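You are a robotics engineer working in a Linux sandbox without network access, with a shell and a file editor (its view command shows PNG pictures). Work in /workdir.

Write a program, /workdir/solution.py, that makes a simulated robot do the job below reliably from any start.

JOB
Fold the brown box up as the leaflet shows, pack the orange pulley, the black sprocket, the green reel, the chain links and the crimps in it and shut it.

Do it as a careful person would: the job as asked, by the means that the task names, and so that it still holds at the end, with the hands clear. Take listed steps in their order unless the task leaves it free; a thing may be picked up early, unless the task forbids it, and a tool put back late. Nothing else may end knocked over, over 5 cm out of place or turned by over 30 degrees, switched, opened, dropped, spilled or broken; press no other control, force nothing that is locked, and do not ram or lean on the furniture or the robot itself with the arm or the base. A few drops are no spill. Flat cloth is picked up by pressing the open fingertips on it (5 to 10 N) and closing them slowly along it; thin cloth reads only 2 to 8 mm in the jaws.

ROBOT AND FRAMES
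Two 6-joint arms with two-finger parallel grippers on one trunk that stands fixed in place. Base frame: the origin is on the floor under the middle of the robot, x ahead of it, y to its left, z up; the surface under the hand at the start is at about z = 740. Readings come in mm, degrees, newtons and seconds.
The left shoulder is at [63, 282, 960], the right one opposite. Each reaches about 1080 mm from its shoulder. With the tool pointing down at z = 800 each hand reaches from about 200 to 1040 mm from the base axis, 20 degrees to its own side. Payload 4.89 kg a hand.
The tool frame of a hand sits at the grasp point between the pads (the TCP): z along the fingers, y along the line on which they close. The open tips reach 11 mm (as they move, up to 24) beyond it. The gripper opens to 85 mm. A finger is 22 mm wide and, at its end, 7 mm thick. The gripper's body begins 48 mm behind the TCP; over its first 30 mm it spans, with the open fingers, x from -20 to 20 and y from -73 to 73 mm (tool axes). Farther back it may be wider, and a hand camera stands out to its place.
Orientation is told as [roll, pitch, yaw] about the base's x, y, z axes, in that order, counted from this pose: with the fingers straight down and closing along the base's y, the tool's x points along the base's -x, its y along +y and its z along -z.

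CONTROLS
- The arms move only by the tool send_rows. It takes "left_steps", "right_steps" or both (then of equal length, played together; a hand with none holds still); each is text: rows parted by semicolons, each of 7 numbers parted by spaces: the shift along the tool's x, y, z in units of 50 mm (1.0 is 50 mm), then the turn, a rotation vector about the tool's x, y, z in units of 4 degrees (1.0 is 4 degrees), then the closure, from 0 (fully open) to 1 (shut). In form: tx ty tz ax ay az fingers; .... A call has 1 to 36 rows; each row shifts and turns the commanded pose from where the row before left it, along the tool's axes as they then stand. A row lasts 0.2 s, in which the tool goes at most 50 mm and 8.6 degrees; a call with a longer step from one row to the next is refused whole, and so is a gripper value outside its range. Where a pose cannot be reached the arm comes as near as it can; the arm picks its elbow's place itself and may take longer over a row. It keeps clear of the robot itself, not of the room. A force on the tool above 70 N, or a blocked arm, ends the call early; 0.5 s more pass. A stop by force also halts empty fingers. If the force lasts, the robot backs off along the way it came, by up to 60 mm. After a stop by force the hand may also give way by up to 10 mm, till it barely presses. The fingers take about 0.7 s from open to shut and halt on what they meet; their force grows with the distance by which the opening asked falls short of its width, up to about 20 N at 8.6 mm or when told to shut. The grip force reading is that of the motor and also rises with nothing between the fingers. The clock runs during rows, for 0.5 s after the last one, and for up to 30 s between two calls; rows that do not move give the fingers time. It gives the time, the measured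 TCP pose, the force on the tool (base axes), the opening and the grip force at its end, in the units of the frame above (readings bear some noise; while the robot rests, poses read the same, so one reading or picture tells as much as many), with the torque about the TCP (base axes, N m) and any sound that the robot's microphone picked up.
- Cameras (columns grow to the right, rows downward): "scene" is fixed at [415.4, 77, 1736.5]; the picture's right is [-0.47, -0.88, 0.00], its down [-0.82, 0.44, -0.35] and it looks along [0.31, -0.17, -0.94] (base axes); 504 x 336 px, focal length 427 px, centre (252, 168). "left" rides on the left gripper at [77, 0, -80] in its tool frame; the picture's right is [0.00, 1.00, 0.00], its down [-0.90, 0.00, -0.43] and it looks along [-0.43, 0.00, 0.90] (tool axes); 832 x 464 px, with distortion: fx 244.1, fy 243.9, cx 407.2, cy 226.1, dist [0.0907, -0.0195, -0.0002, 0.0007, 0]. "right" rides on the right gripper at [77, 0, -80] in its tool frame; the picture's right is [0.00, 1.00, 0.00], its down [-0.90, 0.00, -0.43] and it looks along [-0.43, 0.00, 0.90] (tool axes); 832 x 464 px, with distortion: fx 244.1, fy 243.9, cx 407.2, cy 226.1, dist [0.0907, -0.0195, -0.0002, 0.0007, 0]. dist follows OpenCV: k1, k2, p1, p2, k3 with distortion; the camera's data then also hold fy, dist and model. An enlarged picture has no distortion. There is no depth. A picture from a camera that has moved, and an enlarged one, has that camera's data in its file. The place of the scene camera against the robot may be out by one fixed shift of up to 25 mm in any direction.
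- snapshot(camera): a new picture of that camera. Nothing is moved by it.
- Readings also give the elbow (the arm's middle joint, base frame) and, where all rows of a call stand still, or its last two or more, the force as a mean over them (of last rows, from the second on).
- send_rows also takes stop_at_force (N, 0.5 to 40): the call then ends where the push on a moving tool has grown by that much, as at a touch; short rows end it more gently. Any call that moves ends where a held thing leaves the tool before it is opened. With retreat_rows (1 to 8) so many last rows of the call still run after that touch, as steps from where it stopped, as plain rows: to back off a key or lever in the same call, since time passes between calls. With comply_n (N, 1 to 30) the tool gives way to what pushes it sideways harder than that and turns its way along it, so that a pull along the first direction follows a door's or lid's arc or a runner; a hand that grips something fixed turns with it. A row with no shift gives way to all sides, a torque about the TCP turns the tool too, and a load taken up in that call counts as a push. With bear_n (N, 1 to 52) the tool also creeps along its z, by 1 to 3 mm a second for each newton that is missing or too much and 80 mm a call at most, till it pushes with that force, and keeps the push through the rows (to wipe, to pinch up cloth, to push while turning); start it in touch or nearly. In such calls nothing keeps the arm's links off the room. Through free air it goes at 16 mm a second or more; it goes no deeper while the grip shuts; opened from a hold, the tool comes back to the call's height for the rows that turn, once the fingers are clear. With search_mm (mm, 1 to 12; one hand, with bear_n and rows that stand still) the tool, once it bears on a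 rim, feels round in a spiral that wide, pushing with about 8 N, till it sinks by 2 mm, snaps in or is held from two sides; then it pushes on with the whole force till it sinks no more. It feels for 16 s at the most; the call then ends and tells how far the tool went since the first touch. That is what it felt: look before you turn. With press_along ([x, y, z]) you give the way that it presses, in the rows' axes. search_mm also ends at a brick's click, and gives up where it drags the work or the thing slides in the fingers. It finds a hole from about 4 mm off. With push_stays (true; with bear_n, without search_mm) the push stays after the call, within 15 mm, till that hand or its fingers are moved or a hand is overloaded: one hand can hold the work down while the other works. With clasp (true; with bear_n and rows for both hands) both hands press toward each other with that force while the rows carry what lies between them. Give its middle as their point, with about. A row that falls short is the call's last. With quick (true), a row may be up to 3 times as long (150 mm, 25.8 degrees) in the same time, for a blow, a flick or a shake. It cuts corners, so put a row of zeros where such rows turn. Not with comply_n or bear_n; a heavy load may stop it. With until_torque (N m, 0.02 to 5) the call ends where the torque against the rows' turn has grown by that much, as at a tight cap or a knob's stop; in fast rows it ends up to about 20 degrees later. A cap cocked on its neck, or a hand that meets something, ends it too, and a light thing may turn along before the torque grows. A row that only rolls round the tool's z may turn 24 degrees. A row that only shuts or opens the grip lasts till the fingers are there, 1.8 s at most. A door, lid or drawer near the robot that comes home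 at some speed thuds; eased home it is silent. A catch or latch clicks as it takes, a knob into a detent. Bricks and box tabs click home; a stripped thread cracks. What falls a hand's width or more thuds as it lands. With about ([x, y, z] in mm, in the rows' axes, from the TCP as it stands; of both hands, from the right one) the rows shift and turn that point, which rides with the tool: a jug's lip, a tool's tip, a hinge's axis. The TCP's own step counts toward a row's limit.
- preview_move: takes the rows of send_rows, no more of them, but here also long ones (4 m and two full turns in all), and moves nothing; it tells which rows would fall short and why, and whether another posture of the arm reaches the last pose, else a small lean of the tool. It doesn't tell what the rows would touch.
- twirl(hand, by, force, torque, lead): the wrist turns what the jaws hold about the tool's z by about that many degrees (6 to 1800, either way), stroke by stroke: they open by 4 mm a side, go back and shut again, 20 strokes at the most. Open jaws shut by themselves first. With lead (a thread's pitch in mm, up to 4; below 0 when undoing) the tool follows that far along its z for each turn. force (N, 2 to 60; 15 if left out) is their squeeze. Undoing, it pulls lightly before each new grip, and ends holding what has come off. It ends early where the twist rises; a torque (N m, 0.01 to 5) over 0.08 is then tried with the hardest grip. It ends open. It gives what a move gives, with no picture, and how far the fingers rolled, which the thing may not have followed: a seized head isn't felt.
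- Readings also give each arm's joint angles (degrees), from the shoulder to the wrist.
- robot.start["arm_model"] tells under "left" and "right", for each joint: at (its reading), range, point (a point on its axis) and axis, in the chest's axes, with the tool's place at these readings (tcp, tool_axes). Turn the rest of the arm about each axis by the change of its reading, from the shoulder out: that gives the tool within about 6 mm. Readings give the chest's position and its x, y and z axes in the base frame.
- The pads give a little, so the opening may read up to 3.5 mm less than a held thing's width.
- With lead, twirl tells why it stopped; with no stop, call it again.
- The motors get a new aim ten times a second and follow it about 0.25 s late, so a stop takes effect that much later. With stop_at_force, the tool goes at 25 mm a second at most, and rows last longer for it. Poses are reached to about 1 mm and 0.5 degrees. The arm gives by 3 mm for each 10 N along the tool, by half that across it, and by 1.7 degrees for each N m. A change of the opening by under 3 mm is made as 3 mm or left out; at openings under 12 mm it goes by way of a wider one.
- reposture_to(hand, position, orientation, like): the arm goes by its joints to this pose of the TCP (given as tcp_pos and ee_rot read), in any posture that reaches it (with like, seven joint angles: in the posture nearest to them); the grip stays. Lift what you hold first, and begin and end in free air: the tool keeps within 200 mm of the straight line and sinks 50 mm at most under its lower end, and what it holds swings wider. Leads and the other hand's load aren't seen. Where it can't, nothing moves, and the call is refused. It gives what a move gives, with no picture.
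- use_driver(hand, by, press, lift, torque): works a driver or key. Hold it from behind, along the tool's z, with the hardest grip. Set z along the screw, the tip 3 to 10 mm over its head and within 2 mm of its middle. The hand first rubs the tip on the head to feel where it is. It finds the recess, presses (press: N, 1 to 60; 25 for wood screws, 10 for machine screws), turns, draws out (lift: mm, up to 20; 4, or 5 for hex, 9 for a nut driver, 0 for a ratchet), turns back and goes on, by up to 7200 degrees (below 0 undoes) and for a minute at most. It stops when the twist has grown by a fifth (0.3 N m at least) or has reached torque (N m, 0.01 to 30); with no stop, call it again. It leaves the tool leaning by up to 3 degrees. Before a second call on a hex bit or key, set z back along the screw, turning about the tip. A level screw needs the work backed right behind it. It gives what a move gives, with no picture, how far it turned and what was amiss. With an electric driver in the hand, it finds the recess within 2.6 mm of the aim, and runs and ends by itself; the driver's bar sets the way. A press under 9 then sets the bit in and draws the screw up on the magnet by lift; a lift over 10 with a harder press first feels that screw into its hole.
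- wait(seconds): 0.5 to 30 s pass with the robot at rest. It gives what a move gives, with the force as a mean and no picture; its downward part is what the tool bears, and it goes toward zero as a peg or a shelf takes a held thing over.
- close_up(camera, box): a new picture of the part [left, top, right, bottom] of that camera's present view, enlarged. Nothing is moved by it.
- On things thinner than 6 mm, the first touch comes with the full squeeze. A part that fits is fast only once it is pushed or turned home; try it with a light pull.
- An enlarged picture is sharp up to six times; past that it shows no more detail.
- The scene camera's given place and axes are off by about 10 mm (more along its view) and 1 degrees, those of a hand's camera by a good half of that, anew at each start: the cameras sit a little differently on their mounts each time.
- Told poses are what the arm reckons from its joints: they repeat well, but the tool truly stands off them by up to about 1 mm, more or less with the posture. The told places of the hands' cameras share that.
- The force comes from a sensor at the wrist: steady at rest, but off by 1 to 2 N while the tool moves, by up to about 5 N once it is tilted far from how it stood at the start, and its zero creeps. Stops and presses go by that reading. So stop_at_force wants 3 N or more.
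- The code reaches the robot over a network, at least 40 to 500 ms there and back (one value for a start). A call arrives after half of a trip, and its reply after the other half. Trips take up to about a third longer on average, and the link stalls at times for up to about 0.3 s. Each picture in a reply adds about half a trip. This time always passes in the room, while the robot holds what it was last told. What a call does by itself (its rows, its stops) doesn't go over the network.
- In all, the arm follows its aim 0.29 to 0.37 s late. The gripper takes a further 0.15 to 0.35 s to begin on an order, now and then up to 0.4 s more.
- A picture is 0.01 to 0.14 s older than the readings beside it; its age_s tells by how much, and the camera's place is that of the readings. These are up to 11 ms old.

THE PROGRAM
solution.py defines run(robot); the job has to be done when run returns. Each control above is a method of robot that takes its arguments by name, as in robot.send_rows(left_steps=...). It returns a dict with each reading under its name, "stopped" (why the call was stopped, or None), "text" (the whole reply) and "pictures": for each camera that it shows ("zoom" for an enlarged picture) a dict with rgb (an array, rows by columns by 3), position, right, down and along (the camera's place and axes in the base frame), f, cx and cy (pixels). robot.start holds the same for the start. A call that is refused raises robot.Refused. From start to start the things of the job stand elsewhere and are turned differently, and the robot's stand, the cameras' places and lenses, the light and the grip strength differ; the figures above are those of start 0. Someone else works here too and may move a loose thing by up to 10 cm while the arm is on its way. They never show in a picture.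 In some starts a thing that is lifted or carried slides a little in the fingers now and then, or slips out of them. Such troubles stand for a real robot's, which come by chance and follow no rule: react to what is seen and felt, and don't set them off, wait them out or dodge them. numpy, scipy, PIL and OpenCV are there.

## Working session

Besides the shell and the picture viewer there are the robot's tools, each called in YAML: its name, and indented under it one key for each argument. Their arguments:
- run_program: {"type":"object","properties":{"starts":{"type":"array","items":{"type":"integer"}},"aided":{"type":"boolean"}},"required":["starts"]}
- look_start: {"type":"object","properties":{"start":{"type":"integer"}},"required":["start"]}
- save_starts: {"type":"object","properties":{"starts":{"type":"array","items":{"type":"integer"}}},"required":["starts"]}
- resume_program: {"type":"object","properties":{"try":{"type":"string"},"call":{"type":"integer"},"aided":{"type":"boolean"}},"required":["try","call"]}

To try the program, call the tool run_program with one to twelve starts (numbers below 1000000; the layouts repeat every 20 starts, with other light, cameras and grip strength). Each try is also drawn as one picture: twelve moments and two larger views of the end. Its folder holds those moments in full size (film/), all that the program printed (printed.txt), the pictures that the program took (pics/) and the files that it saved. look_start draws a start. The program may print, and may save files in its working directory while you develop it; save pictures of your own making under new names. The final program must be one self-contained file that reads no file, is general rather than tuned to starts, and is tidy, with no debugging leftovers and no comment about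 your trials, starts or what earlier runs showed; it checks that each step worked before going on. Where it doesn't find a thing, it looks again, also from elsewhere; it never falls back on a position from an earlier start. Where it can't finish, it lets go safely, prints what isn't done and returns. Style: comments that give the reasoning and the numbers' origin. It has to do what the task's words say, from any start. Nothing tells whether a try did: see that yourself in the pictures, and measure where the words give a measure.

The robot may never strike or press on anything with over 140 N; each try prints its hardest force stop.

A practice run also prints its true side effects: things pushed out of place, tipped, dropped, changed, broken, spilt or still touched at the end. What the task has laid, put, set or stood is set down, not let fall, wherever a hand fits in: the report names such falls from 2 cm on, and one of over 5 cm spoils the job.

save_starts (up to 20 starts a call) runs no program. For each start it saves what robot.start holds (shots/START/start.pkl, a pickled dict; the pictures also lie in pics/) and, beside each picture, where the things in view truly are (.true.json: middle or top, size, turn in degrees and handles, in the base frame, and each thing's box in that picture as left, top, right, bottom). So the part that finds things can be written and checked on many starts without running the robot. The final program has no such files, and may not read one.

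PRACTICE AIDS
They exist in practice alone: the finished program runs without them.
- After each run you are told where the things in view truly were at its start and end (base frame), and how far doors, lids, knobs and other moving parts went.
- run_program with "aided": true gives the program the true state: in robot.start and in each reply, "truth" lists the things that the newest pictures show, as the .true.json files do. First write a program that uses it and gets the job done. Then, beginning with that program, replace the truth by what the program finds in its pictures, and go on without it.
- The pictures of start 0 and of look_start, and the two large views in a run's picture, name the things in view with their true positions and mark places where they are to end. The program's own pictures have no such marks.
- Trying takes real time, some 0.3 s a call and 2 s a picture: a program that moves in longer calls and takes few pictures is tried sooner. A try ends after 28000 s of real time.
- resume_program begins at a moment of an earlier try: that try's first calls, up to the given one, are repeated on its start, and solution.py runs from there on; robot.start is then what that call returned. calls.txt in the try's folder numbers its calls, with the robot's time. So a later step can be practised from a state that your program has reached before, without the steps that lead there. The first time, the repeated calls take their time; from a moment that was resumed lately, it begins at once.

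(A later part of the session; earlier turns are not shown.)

```bash
cd /workdir; ls; ls dev; cat dev/base.py; cat dev/model.py; cat dev/prim.py
```

```text
dev
pics
runs
shots
solution.py
start0
base.py
chk.py
exp.py
exp018.py
fake.py
kin.py
last.sh
mk.sh
model.py
mont.py
prim.py
search.py
vis.py
import numpy as np, cv2, pickle, re
from scipy.spatial.transform import Rotation as Rot
np.set_printoptions(precision=1,suppress=True,linewidth=200)
R0=np.diag([-1.,1.,-1.])
def rpy(r,p,y): return Rot.from_euler('xyz',[r,p,y],degrees=True).as_matrix()@R0
def rot(ax,a): return Rot.from_euler(ax,a,degrees=True).as_matrix()
def tip_z(w): return 11+np.sqrt(57.5**2-(37-(85.4-w)/2)**2)-44
def tool(az,lean,spin):
    "body leans toward azimuth az by lean; spin = yaw of the upright tool"
    a=np.radians(az); ax=np.array([-np.sin(a),np.cos(a),0])
    return Rot.from_rotvec(ax*np.radians(lean)).as_matrix()@rot('z',spin)@R0
H=('left','right')
class Bot:
    """poses are those of the finger tips' middle (TCP + tip_z)"""
    def __init__(s,robot):
        s.r=robot; s.last=robot.start
        s.cmd={h:s.tcp(h) for h in H}
        s.w={h:(0 if s.last[h+'_width']<1 else min(85,s.last[h+'_width'])) for h in H}
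        s.B=np.eye(3); s.o=np.zeros(3)
    def tcp(s,h): return np.array(s.last[h+'_tcp_pos'],float), rpy(*s.last[h+'_ee_rot'])
    def tip(s,h,cmd=False):
        p,R=s.cmd[h] if cmd else s.tcp(h)
        w=s.w[h] if cmd else s.last[h+'_width']
        return s.B.T@(p+R[:,2]*tip_z(w)-s.o), s.B.T@R
    def F(s,h): return s.B.T@np.array(s.last.get(h+'_mean force',s.last[h+'_wrist_force']))
    def frame(s,x,y,yaw,z=740):
        s.o=np.array([x,y,z],float); s.B=rot('z',yaw)
    def move(s,step=45,turn=8,**kw):
        paths={h:kw.pop(h) for h in H if h in kw}
        for h in paths:
            if isinstance(paths[h],tuple): paths[h]=[paths[h]]
        N=max(len(p) for p in paths.values())
        cur={h:s.tip(h,True)+(s.w[h],) for h in paths}
        seq={h:[] for h in paths}
        for k in range(N):
            tg={}; n=1
            for h,p in paths.items():
                t=p[min(k,len(p)-1)]; t=tuple(t)+(None,)*(3-len(t))
                tg[h]=tuple(c if v is None else np.array(v,float) for c,v in zip(cur[h],t))
                a=np.degrees(Rot.from_matrix(cur[h][1].T@tg[h][1]).magnitude())
                n=max(n,int(np.ceil(max(np.linalg.norm(tg[h][0]-cur[h][0])/step,a/turn)-1e-6)))
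            for h in paths:
                p,R,w=cur[h]; q,Q,v=tg[h]; rv=Rot.from_matrix(R.T@Q).as_rotvec()
                for i in range(1,n+1):
                    f=i/n; Ri=s.B@R@Rot.from_rotvec(rv*f).as_matrix(); wi=float(w+(v-w)*f)
                    seq[h].append((s.o+s.B@(p+(q-p)*f)-Ri[:,2]*tip_z(wi),Ri,wi))
                cur[h]=tg[h]
        i=0; n=len(next(iter(seq.values())))
        while i<n:
            args={}
            for h in seq:
                p,R=s.cmd[h]; rows=[]
                for q,Q,w in seq[h][i:i+36]:
                    rows.append(list(R.T@(q-p)/50)+list(np.degrees(Rot.from_matrix(R.T@Q).as_rotvec())/4)+[np.clip(1-w/85,0,1)]); p,R=q,Q
                s.cmd[h]=(p,R); s.w[h]=w
                args[h+'_steps']=';'.join(' '.join('%.5f'%v for v in r) for r in rows)
            s.last=s.r.send_rows(**args,**kw)
            s.note(); st=s.last['stopped']
            if st:
                k=i+int(re.search(r'row (\d+)',st).group(1))-1
                for h in seq: s.cmd[h]=s.tcp(h); s.w[h]=seq[h][k][2]
                if 'left the tool' in st: i=max(i+1,k) if k<n-1 or k>i else n; print('(left tool)'); continue
                if 'stop_at_force' not in kw: print('STOP',st)
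                return st
            i+=36
        return None
    def note(s):
        for l in s.last['text'].split('\n'):
            if l and not l.startswith(('stopped in row','time','left_','right_','chest','left joints','right joints','stops so','truth')): print('   >',l[:250])
    def wait(s,t=0.5): s.last=s.r.wait(seconds=t); s.note()
    def show(s,tag,hs=H):
        print(tag,'t=%.0f'%s.last['time'],*['%s tip %s cmd %s F %s w %.1f'%(h[0],s.tip(h)[0],s.tip(h,True)[0],s.F(h),s.last[h+'_width']) for h in hs])
    def angles(s,cams=('scene',),tag=''):
        T={}
        for c in cams:
            r=s.r.snapshot(camera=c)
            for t in r.get('truth',[]): T[t['name']]=t
        print('  ',tag,{k[10:].replace('right','R').replace('left','L'):int(t['now']) for k,t in sorted(T.items()) if 'now' in t and abs(t['now'])>0.5}, [(t['centre'],t['yaw'],t['tilt']) for k,t in T.items() if k=='brown box'])
        return T
    def hold(s,h,n,rows=6):
        R=s.cmd[h][1]; g=np.clip(1-s.w[h]/85,0,1)
        s.last=s.r.send_rows(**{h+'_steps':';'.join(['0 0 0 0 0 0 %.4f'%g]*rows)},bear_n=n,push_stays=True,press_along=[float(v) for v in R.T@[0,0,-1]]); s.note()
def mirror(poly): return [(-u,v) for u,v in poly][::-1]
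def rect(u0,u1,v0,v1): return [(u0,v0),(u1,v0),(u1,v1),(u0,v1)]
# name: (parent, point on the crease, direction away from it, outline)
PANELS={'base':(None,None,None,rect(-89,89,-81.5,81.5)),
 'front wall':('base',(0,81.5),(0,1),rect(-90.5,90.5,81.5,130.4)),
 'wall top':('front wall',(0,130.4),(0,1),rect(-86,86,130.4,136.5)),
 'inner wall':('wall top',(0,136.5),(0,1),[(-86,136.5),(86,136.5),(83,182.4),(66,182.4),(64,185.4),(33,185.4),(31,182.4),(-31,182.4),(-33,185.4),(-64,185.4),(-66,182.4),(-83,182.4)]),
 'back wall':('base',(0,-81.5),(0,-1),rect(-89,89,-130.3,-81.5)),
 'lid':('back wall',(0,-130.3),(0,-1),rect(-85,85,-283,-130.3)),
 'lid flap':('lid',(0,-283),(0,-1),[(-68,-321),(68,-321),(80,-283),(-80,-283)])}
for _n,_s in (('left',1),('right',-1)):
    _m=(lambda p:p) if _s>0 else mirror
    PANELS[_n+' side']=('base',(89*_s,0),(_s,0),_m(rect(89,137,-78.5,78.5)))
    PANELS[_n+' front ear']=(_n+' side',(0,78.5),(0,1),_m([(91.5,78.5),(135,78.5),(135,118),(124.5,137.7),(91.5,137.7)]))
    PANELS[_n+' back ear']=(_n+' side',(0,-78.5),(0,-1),_m([(92.3,-134),(125,-134),(135,-115),(135,-78.5),(92.3,-78.5)]))
    PANELS[_n+' lid wing']=('lid',(85*_s,0),(_s,0),_m([(85,-276),(125,-261),(125,-180),(117,-165),(108,-152),(101,-144),(93,-138.8),(85,-137.3)]))
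def placed(name,ang):
    "rotation and shift that take a panel from the flat blank to its place"
    parent,c,e,_=PANELS[name]
    if parent is None: return np.eye(3),np.zeros(3)
    R,t=placed(parent,ang); c=np.array([c[0],c[1],1.5])
    Q=Rot.from_rotvec(np.radians(ang.get(name,0))*np.array([e[1],-e[0],0.])).as_matrix()
    return R@Q,R@(c-Q@c)+t
def outline(name,ang,z=1.5):
    R,t=placed(name,ang); p=np.array(PANELS[name][3],float)
    return np.c_[p,np.full(len(p),z)]@R.T+t
def sind(a): return np.sin(np.radians(a))
def cosd(a): return np.cos(np.radians(a))
def unit(a): return np.array([cosd(a),sind(a),0.])
UP=np.array([0,0,1.])
def locate(b,cams=('scene',),tag=''):
    T=b.angles(cams,tag)
    M={'':(0,0),' left side':(89,0),' right side':(-89,0),' back wall':(0,-81.5),' front wall':(0,81.5)}
    A=[];Bq=[]
    for k,m in M.items():
        t=T.get('brown box'+k)
        if t: A.append(m); Bq.append(t.get('pivot',t['centre'])[:2])
    if len(A)<3:
        print('poor frame',len(A))
        if 'brown box' in T: t=T['brown box']; b.frame(*t['centre'][:2],t['yaw']%360-180)
        return T
    A=np.array(A,float);Bq=np.array(Bq); a=A-A.mean(0); c=Bq-Bq.mean(0)
    yaw=np.degrees(np.arctan2((a[:,0]*c[:,1]-a[:,1]*c[:,0]).sum(),(a*c).sum()))
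    o=Bq.mean(0)-rot('z',yaw)[:2,:2]@A.mean(0); b.frame(o[0],o[1],yaw)
    return T
def low(R,w=0):
    "height of the tips' middle over their lowest corner"
    return 11*abs(R[2,0])+(w/2+7.5)*abs(R[2,1])
def press(b,h,uv,R,n,w=0,top=3):
    z=top+low(R,w)
    b.move(**{h:[([uv[0],uv[1],z+8],R,w),([uv[0],uv[1],z+4],),([uv[0],uv[1],z+0.5],)]},step=25)
    b.hold(h,n,14)
    b.cmd[h]=b.tcp(h)
    print('press',h,b.F(h),b.tip(h)[0])
def unpress(b,h,dz=15):
    b.cmd[h]=b.tcp(h); p=b.tip(h,True)[0]
    b.move(**{h:[(p+[0,0,dz+25],)]*2},step=10); b.cmd[h]=b.tcp(h); print('unpress',b.tip(h)[0]-p)
def drag(b,h,x,y,yaw,at=(0,-35),spin=0,n=10):
    b.move(**{h:[([*at,40],tool(0,0,spin),85),([*at,10],),([*at,4],)]},step=25)
    b.frame(x,y,yaw)
    p=b.tip(h,True)[0]
    b.move(**{h:[(p+[0,0,-0.001*i],) for i in range(10)]+[([*at,p[2]],tool(0,0,spin))]},step=10,turn=2,bear_n=n)
    unpress(b,h,15)
class Flap:
    "crease through c, flap points to azimuth az, length L; the fingers close along az"
    def __init__(s,c,az,L,spin): s.c=np.array([c[0],c[1],0.]); s.az=az; s.e=unit(az); s.t=unit(az+90); s.L=L; s.spin=spin
    def pose(s,sc,zc,back=0,along=0):
        R=tool(s.az,back,s.spin); n=R[:,1]*np.sign(R[:,1]@s.e)
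        return (s.c+s.e*sc+UP*zc+s.t*along+7.5*n,R,0)
    def corner(s,b,h):
        p,R=b.tip(h); n=R[:,1]*np.sign(R[:,1]@s.e); q=p-7.5*n-s.c
        return np.array([q@s.e,q[2]])
def engage(b,h,f,n,free=False,z0=None):
    "finger down outside the edge, then against it with n newtons"
    L=f.L
    if free: z0=-3; b.move(**{h:[f.pose(L+9,25),f.pose(L+9,z0)]},step=25)
    elif z0 is None:
        b.move(**{h:[f.pose(L+9,25),f.pose(L+9,5)]},step=25); b.move(**{h:f.pose(L+9,-4)},step=2,stop_at_force=4)
        z0=f.corner(b,h)[1]
    else: b.move(**{h:[f.pose(L+9,25),f.pose(L+9,z0)]},step=10)
    return z0
def lift(b,h,f,pre=10,top=48,free=False):
    L=f.L; z0=None
    for k in range(3):
        z0=engage(b,h,f,18,free,z0)
        b.move(**{h:f.pose(L-pre,z0)},step=3); F=b.F(h)@f.e; c0=f.corner(b,h)
        b.move(**{h:[f.pose(L*cosd(a)-pre*min(1,1.5-a/60),z0+L*sind(a)*(1-0.15*(a/48)**3)) for a in np.arange(2.4,top+0.1,2.4)]},step=5)
        print('lift: z0 %.1f'%z0,c0,'F %.0f'%F,'->',f.corner(b,h),'F',b.F(h))
        if b.F(h)@f.e>2.5: return z0
        b.move(**{h:f.pose(L+9,f.corner(b,h)[1])},step=10)
def over(b,h,f,ang,r=None,back=0,a0=60):
    r=r or f.L-10; path=[]
    for a in list(np.arange(a0,ang-4,10))+[ang]:
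        k=min(1,max(0,(a-80)/40))
        if a<90: path.append(f.pose(f.L*cosd(a)+1.5*sind(a),min(r,f.L*sind(a)-10)))
        else: path.append(f.pose(r*cosd(a)+1.5*sind(a),1.5+r*sind(a)-1.5*cosd(a),back*k))
    b.move(**{h:path},step=7); print('over: corner',f.corner(b,h),'F',b.F(h))
def away(b,h,f,back=0):
    r=f.L-10
    b.move(**{h:[f.pose(-12,r,back),f.pose(-4,f.L+12,back),f.pose(0,f.L+20,0)]},step=10)
def ear(b,h,su,sv,spin,r=30,z=18,close=7,lean=0):
    "su: +1 far side, -1 near; sv: +1 front, -1 back"
    R=tool(90*sv,lean,spin)
    def pose(cu,cv,zz=z,w=0):
        # cu: inner finger's pad face, cv: its edge nearest the box's middle
        return ([su*(cu+w/2),sv*(cv+11),zz],R,w)
    b.move(**{h:[pose(128,78.5+r,75),pose(128,78.5+r)]},step=25)
    path=[]
    for e in range(-15,76,15): path.append(pose(90.5-r*sind(e)+7.5,78.5+r*cosd(e)+1.5*sind(e)))
    b.move(**{h:path},step=7)
    print('ear F',b.F(h))
    cu=98-r*sind(75); cv=80+r*cosd(75)
    path=[pose(89-r,cv,w=8),pose(89-r,cv,w=116-89+r)]
    for e in range(90,151,15): cu=89-r*sind(e)+1.5*cosd(e); path.append(pose(cu,78.5+r*cosd(e)+1.5*sind(e),w=116-cu-max(0,e-105)/3))
    b.move(**{h:path},step=7)
    print('ear F',b.F(h))
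    b.move(**{h:[pose(88-close/2,78.5-r-8,w=close)]*4},step=4)
    print('ear F',b.F(h),b.last[h+'_width'],b.last[h+'_grasp_force'])
    b.move(**{h:[pose(70,78.5-r-8,w=42),pose(70,78.5-r-8,75,w=42)]},step=12)
```

```bash
cd /workdir; cat dev/exp018.py; echo ------; cat dev/exp.py; echo -----; cat dev/chk.py; cat dev/mk.sh dev/last.sh
```

```text
def origin(robot):
    for c in ('scene','left'):
        for t in robot.snapshot(camera=c)['truth']:
            if t['name']=='orange pulley': return t['centre'][0]-665,t['centre'][1]-170
def run(robot):
    b=Bot(robot); dx,dy=origin(robot); locate(b,('scene','right'))
    RL=tool(90,37,0); RR=tool(270,37,0)
    b.move(right=([0,-35,60],tool(0,0,0),85),left=([-120,260,220],tool(90,15,0),0))
    for k in range(3):
        drag(b,'right',625+dx,-165+dy,0); locate(b,('scene','right')); print(b.o)
        if np.hypot(b.o[0]-625-dx,b.o[1]+165-dy)<5: break
    b.move(right=([-150,-60,100],tool(0,0,90),0))
    b.move(left=([0,80,100],RL,0))
    press(b,'left',(0,22),RL,48); locate(b,('scene','right'))
    for su in (-1,1):
        f=Flap((89*su,-20),90-90*su,48,90)
        lift(b,'right',f,free=su<0,pre=10 if su>0 else 7)
        over(b,'right',f,150); b.wait(8); b.angles(('right',)); away(b,'right',f); locate(b,('scene','right'))
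        if su<0: b.move(right=[([-90,-100,90],),([140,-100,90],)])
    ear(b,'right',1,-1,90); locate(b,('scene','right'))
    b.move(right=[([90,-110,90],),([-100,-110,90],None,0)])
    ear(b,'right',-1,-1,90); locate(b,('scene','right'))
    unpress(b,'left',12); locate(b,('scene','right'))
    b.move(left=[([0,90,90],),([0,170,120],tool(90,20,0)),([60,150,110],tool(90,20,-90))],right=[([-90,-80,110],None,0),([-40,-120,120],tool(0,0,0)),([0,-100,110],RR)])
    locate(b,('scene','left'))
    press(b,'right',(0,-30),RR,48); locate(b,('scene','left'))
    ear(b,'left',1,1,-90,close=16,lean=20); locate(b,('scene','left'))
    b.move(left=[([90,110,95],),([-100,110,95],None,0)])
    ear(b,'left',-1,1,-90,close=16,lean=20); locate(b,('scene','left'))
    h='left'
    b.move(left=[([-60,140,100],None,0),([0,200,60],tool(0,0,0))])
    f=Flap((0,81.5),90,101,0); L=101
    z0=engage(b,h,f,7)
    b.move(**{h:f.pose(L-5,z0)},step=3); print(f.corner(b,h),b.F(h))
    b.move(**{h:[f.pose(52+49*cosd(a)-5-min(5,a/2.5),z0+49*sind(a)*(1-0.15*(a/48)**3)) for a in np.arange(2.4,48.1,2.4)]},step=5); print(f.corner(b,h),b.F(h)); b.angles(('scene',h))
    b.move(**{h:f.pose(L+9,30)},step=6); locate(b,('scene',h))
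    engage(b,h,f,7,z0=z0+1)
    b.move(**{h:f.pose(L-7,z0+1)},step=3); print(f.corner(b,h),b.F(h))
    for a0,a1 in ((0,15),(15,30),(30,45),(45,60)):
        b.move(**{h:[f.pose((L-7-a/12)*cosd(a+5),z0+1+(L-7-a/5)*sind(a)) for a in np.arange(a0+1.5,a1+0.1,1.5)]},step=5); print(f.corner(b,h),b.F(h)); b.angles(('scene',h))
    for s,z in ((15,70),(-5,65),(-20,58),(-32,54)):
        b.move(**{h:f.pose(s,z)},step=6); print(f.corner(b,h),b.F(h)); b.angles(('scene',h))
    print(' '*1500)
------
def run(robot):
    b=Bot(robot); locate(b,('scene','left')); h='left'; R=tool(180,25,0)
    b.move(left=[([-30,78.3,14],R,11)],step=3); b.show('l'); b.angles(('scene',h))
    for w in (8,5,0):
        b.move(left=[([-30,78.3,14],R,w)]*3,step=5,turn=3); b.show('l'); print(b.last['left_grasp_force']); b.angles(('scene',h))
    p=b.tip('right')[0]
    for d in (4,8,12):
        b.move(right=(p-[0,0,d],),step=2); b.show('r'); b.angles(('scene',h))
    b.move(left=[([-30,78.3,14],R,12)]*2,step=10); b.show('l'); b.angles(('scene',h))
    b.move(right=([55,77,120],),step=10); b.angles(('scene',h))
    b.move(left=[([-30,78.3,14],R,30)]*2,step=10); b.angles(('scene',h))
    print(' '*1500)
-----
import sys; sys.path.insert(0,'/workdir/dev')
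from kin import *
exec(open('/workdir/dev/base.py').read()); exec(open('/workdir/dev/model.py').read()); exec(open('/workdir/dev/prim.py').read())
def surf(ang,names):
    out=[]
    for n in names:
        p=np.array(PANELS[n][3],float); g=np.mgrid[p[:,0].min():p[:,0].max()+1:3,p[:,1].min():p[:,1].max()+1:3].reshape(2,-1).T
        g=g[[cv2.pointPolygonTest(p.astype(np.float32),tuple(map(float,x)),True)>-0.5 for x in g]]
        R,t=placed(n,ang); out.append(np.c_[g,np.full(len(g),1.5)]@R.T+t)
    return np.vstack(out)
def hc(tip,R,w): return cloud(np.array(tip,float)-R[:,2]*tip_z(w),R,w)
def dist(A,B): return cKDTree(A).query(B)[0].min()
q0={h:np.array(S0[h+'_joint angles'])[J] for h in ARM}
O=np.array([730,-167,740.])
def arm(h,tip,R,w,O=O):
    p=O+tip-R[:,2]*tip_z(w); q=q0[h].copy()
    for f in np.linspace(0,1,6):
        Ri=R0@Rot.from_rotvec(f*Rot.from_matrix(R0.T@R).as_rotvec()).as_matrix(); q,e=ARM[h].ik(p,Ri,q)
    return (q,p,R,w),e
#!/bin/sh
cd /workdir; cat dev/base.py dev/model.py dev/prim.py dev/exp.py > solution.py
#!/bin/sh
cd /workdir; d=$(ls -d runs/* | tail -1); echo $d; cut -c1-${1:-230} $d/printed.txt | grep -v '^ *$'
```

```bash
cd /workdir; ls runs | tail -5; ls runs/024_start2 runs/024_start2/pics | head -60; ls pics | head -50; tail -5 runs/024_start2/calls.txt | cut -c1-200; cat dev/kin.py dev/vis.py dev/fake.py
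```

```text
020_start2
021_start2
022_start2
023_start2
024_start2
runs/024_start2:
calls.txt
film
film.png
pics
printed.txt
solution.py

runs/024_start2/pics:
204_left.json
204_left.png
205_scene.json
205_scene.png
206_left.json
206_left.png
209_scene.json
209_scene.png
210_left.json
210_left.png
212_scene.json
212_scene.png
213_left.json
213_left.png
215_scene.json
215_scene.png
216_left.json
216_left.png
218_scene.json
218_scene.png
219_left.json
219_left.png
221_scene.json
221_scene.png
222_left.json
222_left.png
224_scene.json
224_scene.png
225_left.json
225_left.png
227_scene.json
227_scene.png
228_left.json
228_left.png
230_scene.json
230_scene.png
231_left.json
231_left.png
233_scene.json
233_scene.png
234_left.json
234_left.png
236_scene.json
236_scene.png
237_left.json
237_left.png
all_scene.png
leaf.png
m.png
o1.png
o2.png
196 302.4 s snapshot
197 302.8 s snapshot
198 304.7 s send_rows
199 305.0 s snapshot
200 305.4 s snapshot
import numpy as np, pickle
from scipy.spatial.transform import Rotation as Rot
from scipy.spatial import cKDTree
S0=pickle.load(open('/workdir/shots/0/start.pkl','rb'))
CH=np.array([0,0,960.])
J=[0,1,3,4,5,6]
def rodr(a,t):
    K=np.array([[0,-a[2],a[1]],[a[2],0,-a[0]],[-a[1],a[0],0]])
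    return np.eye(3)+np.sin(t)*K+(1-np.cos(t))*K@K
class Arm:
    def __init__(s,h):
        m=S0['arm_model'][h]
        s.at=np.array(m['at'])[J]; s.rng=np.array(m['range'])[J]
        s.pt=np.array(m['point'])[J]+CH; s.ax=np.array(m['axis'])[J]; s.ax/=np.linalg.norm(s.ax,axis=1)[:,None]
        s.tcp=np.array(m['tcp'])+CH; s.R=Rot.from_matrix(np.array(m['tool_axes']).T).as_matrix()
    def fk(s,q):
        R=np.eye(3); t=np.zeros(3); P=[];A=[]
        for i in range(6):
            p=R@s.pt[i]+t; a=R@s.ax[i]; P.append(p); A.append(a)
            Q=rodr(a,np.radians(q[i]-s.at[i])); R=Q@R; t=Q@(t-p)+p
        return R@s.tcp+t,R@s.R,np.array(P),np.array(A)
    def ik(s,p,R,q):
        q=np.array(q,float)
        for it in range(60):
            x,Q,P,A=s.fk(q)
            e=np.r_[p-x,200*Rot.from_matrix(R@Q.T).as_rotvec()]
            if np.abs(e).max()<0.05: break
            Jm=np.vstack([np.cross(A,x-P).T,200*A.T])
            d=np.degrees(Jm.T@np.linalg.solve(Jm@Jm.T+25*np.eye(6),e))
            d*=min(1,10/np.abs(d).max())
            q=np.clip(q+d,s.rng[:,0],s.rng[:,1])
        return q,np.abs(e).max()
    def capsules(s,q):
        x,R,P,A=s.fk(q)
        sh=P[1]; el=P[2]; n=A[1]*np.sign((sh-P[0])@A[1])
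        el0=el-n*((el-P[0])@n); el_u=el0+n*138; el_f=el0+n*7
        w1=P[3]; w2=P[4]; w3=P[5]
        return [(sh,el_u,58),(el_u,el_f,62),(el_f,w1,45),(w1-n*20,w2,45),(w2+(w2-w3)*0.2,w3,45),(w3-R[:,2]*20,w3+R[:,2]*50,42)]
ARM={h:Arm(h) for h in('left','right')}
def tip_z(w): return 11+np.sqrt(57.5**2-(37-(85.4-w)/2)**2)-44
def boxpts(lo,hi,d=5):
    g=[np.linspace(a,b,max(2,int(np.ceil(abs(b-a)/d))+1)) for a,b in zip(lo,hi)]
    G=np.stack(np.meshgrid(*g,indexing='ij'),-1); m=np.ones(G.shape[:3],bool); m[1:-1,1:-1,1:-1]=False
    return G[m]
def bar(a,b,hx,r,d=5):
    a=np.array(a,float);b=np.array(b,float);L=np.linalg.norm(b-a);e=(b-a)/L;n=np.array([-e[1],e[0]])
    p=boxpts([-hx,-r*0.7,-r],[hx,L+r*0.7,r],d); yz=a+p[:,1:2]*e+p[:,2:3]*n
    return np.c_[p[:,0],yz]
_c={}
def hand(w):
    k=int(round(w))
    if k in _c: return _c[k]
    w=k; t=tip_z(w); y=w/2
    f=[boxpts([-11,y,t-37.5],[11,y+7.5,t],3),boxpts([-7,y+7,t-45],[7,y+13,t-6],4)]
    j=np.array([y+7.5,t-44.5]); base=np.array([13.2,-77.6]); j2=j+[18,-6.5]; drv=np.array([30.6,-83.6]); cp=drv+(j-base)/57.5@np.array([[0.545,-0.838],[0.838,0.545]])*38*np.array([1,1])
    cp=np.array([57+ (w/85)*11,-68-(w/85)*22])
    f+=[bar(j,j2,13.5,6),bar(base,j,19.5,6),bar(j2,cp,13.5,6),bar(drv,cp,7,6)]
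    f=np.vstack(f); P=[f,f*[1,-1,1],boxpts([-17,-22,-85],[17,22,-48]),boxpts([-17,-40,-95],[17,40,-68])]
    a=np.linspace(0,2*np.pi,40,endpoint=False)
    for z in np.arange(-95,-200,-6.): P.append(np.c_[38*np.cos(a),38*np.sin(a),a*0+z])
    P.append(boxpts([-54,-18,-128],[-27,18,-85]))
    c=boxpts([-22,-22,-26],[22,22,0]); Rc=rodr(np.array([0,1.,0]),np.radians(-25.5)); P.append(c@Rc.T+[77,0,-80])
    P.append(np.linspace([35,0,-125],[80,0,-98],12))
    _c[k]=np.vstack(P); return _c[k]
def segdist(P,a,b):
    d=b-a; t=np.clip((P-a)@d/(d@d),0,1); return np.linalg.norm(P-a-t[:,None]*d,axis=1)
def cloud(p,R,w): return hand(w)@R.T+p
def clearance(L,Rr):
    "each: (q,p,R,w) -> hand-hand, arm-involving distance"
    A=cloud(*L[1:]); B=cloud(*Rr[1:])
    hh=cKDTree(A[::2]).query(B[::2])[0].min()
    ca=ARM['left'].capsules(L[0]); cb=ARM['right'].capsules(Rr[0]); aa=1e9
    for a,b,r in ca[2:]:
        aa=min(aa,segdist(B[::3],a,b).min()-r)
        for c,d,r2 in cb[2:]: aa=min(aa,segdist(np.linspace(c,d,12),a,b).min()-r-r2)
    for a,b,r in cb[2:]: aa=min(aa,segdist(A[::3],a,b).min()-r)
    return hh,aa
import numpy as np, cv2
def project(cam,P):
    d=np.asarray(P,float)-cam['position']
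    z=d@cam['along']; x=d@cam['right']/z; y=d@cam['down']/z
    if 'dist' in cam:
        k1,k2,p1,p2,k3=cam['dist']; r2=x*x+y*y
        g=1+k1*r2+k2*r2*r2+k3*r2**3
        x,y=x*g+2*p1*x*y+p2*(r2+2*x*x), y*g+p1*(r2+2*y*y)+2*p2*x*y
    return np.stack([cam['cx']+cam['f']*x,cam['cy']+cam.get('fy',cam['f'])*y],-1)
def ortho(cam,origin,u,v,nu,nv,res):
    U,V=np.meshgrid(np.arange(nu)*res,np.arange(nv)*res)
    P=np.asarray(origin,float)+U[...,None]*np.asarray(u,float)+V[...,None]*np.asarray(v,float)
    px=project(cam,P).astype(np.float32)
    return cv2.remap(cam['rgb'],px[...,0],px[...,1],cv2.INTER_CUBIC)
import sys,pickle,numpy as np,importlib.util,json
sys.path.insert(0,'/workdir/dev')
from kin import *
R0=np.diag([-1.,1.,-1.])
class Fake:
    class Refused(Exception): pass
    def __init__(s,n,box=None):
        s.start=pickle.load(open(f'/workdir/shots/{n}/start.pkl','rb')); s.t=0; s.n=0
        s.q={h:np.array(s.start[h+'_joint angles'])[J] for h in ARM}
        s.p={h:np.array(s.start[h+'_tcp_pos']) for h in ARM}
        s.R={h:Rot.from_euler('xyz',s.start[h+'_ee_rot'],degrees=True).as_matrix()@R0 for h in ARM}
        s.w={h:85. for h in ARM}
        T={t['name']:t for c in('scene','left','right') for t in json.load(open(f'/workdir/shots/{n}/pics/000_{c}.true.json'))['things']}
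        s.T=T; s.dx=T['orange pulley']['centre'][0]-665; s.dy=T['orange pulley']['centre'][1]-170
        s.box=box or (T['brown box']['centre'][0],T['brown box']['centre'][1],(T['brown box']['yaw']%360)-180)
        s.start['truth']=s.truth(); s.verbose=True
    def truth(s):
        x,y,a=s.box; c,n=np.cos(np.radians(a)),np.sin(np.radians(a))
        return [dict(name='brown box'+k,centre=[x+c*u-n*v,y+n*u+c*v,741],yaw=a,tilt=0) for k,(u,v) in {'':(0,0),' left side':(89,0),' right side':(-89,0),' back wall':(0,-81.5),' front wall':(0,81.5)}.items()]+[s.T[k] for k in('orange pulley','black sprocket','green reel','chain links','crimps')]
    def reply(s):
        r={'stopped':None,'text':'','time':s.t,'pictures':{},'truth':s.truth()}
        for h in ARM:
            r[h+'_tcp_pos']=list(s.p[h]); r[h+'_ee_rot']=list(Rot.from_matrix(s.R[h]@R0).as_euler('xyz',degrees=True)); r[h+'_width']=s.w[h]
            r[h+'_wrist_force']=[0,0,0]; r[h+'_grasp_force']=0; r[h+'_joint angles']=list(np.insert(s.q[h],2,0)); r[h+'_ft_torque']=[0,0,0]
        return r
    def snapshot(s,camera): return s.reply()
    def wait(s,seconds): s.t+=seconds; return s.reply()
    def send_rows(s,**kw):
        rows={h:np.array([[float(v) for v in r.split()] for r in kw[h+'_steps'].split(';')]) for h in ARM if h+'_steps' in kw}
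        n=len(next(iter(rows.values()))); s.n+=1; worst={}
        assert n<=36
        for i in range(n):
            for h,r in rows.items():
                r=r[i]; assert np.linalg.norm(r[:3])<=1.0001 and np.linalg.norm(r[3:6])*4<=8.6,r
                s.p[h]=s.p[h]+s.R[h]@r[:3]*50; s.R[h]=s.R[h]@Rot.from_rotvec(np.radians(r[3:6]*4)).as_matrix(); s.w[h]=85*(1-r[6])
                q0=s.q[h]; s.q[h],e=ARM[h].ik(s.p[h],s.R[h],s.q[h])
                C=cloud(s.p[h],s.R[h],s.w[h]); caps=ARM[h].capsules(s.q[h])
                S=np.vstack([np.c_[np.linspace(a,b,6),np.full(6,r_)] for a,b,r_ in caps[1:]]+[np.c_[C,np.zeros(len(C))]])
                lx=895+s.dx; nrm=np.array([-0.906,0,0.423]); d=(S[:,:3]-[lx,0,740])@nrm-S[:,3]
                d=np.maximum(d,np.maximum(S[:,2]-S[:,3]-1030,np.abs(S[:,1]+170-s.dy)-260-S[:,3]))
                body=S[(np.linalg.norm(S[:,:3]-s.p[h],axis=1)>s.w[h]/2+40)&(S[:,0]>525+s.dx-S[:,3])]
                v={'ik':-e,'elbow':s.q[h][2],'lim':np.min(np.minimum(s.q[h]-ARM[h].rng[:,0],ARM[h].rng[:,1]-s.q[h])),'wrist':min(abs(s.q[h][4]),180-abs(s.q[h][4])),'leaflet':d.min(),'wall':min(1050+s.dx-(S[:,0]+S[:,3]).max(),570+s.dy-(S[:,1]+S[:,3]).max()),'table':(body[:,2]-body[:,3]).min()-740 if len(body) else 99}
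                for k,x in v.items(): worst[h[0]+'.'+k]=min(worst.get(h[0]+'.'+k,1e9),x)
            if i%2==0 or i==n-1:
                hh,aa=clearance(*[(s.q[h],s.p[h],s.R[h],s.w[h]) for h in('left','right')])
                worst['x.hh']=min(worst.get('x.hh',1e9),hh); worst['x.aa']=min(worst.get('x.aa',1e9),aa)
            s.t+=0.2
        lim={'ik':-0.5,'elbow':20,'lim':8,'wrist':15,'leaflet':20,'wall':20,'table':12,'hh':15,'aa':20}
        bad={k:round(float(x),1) for k,x in worst.items() if x<lim[k[2:]]}
        if bad:
            import traceback
            print('  !! call',s.n,bad,[f'{f.name}:{f.lineno}' for f in traceback.extract_stack() if 'solution' in f.filename][:-1])
        return s.reply()
if __name__=='__main__':
    sp=importlib.util.spec_from_file_location('solution',sys.argv[1]); m=importlib.util.module_from_spec(sp); sp.loader.exec_module(m)
    f=Fake(int(sys.argv[2]),tuple(map(float,sys.argv[3:6])) or None); m.run(f); print('calls',f.n,'t',f.t)
```

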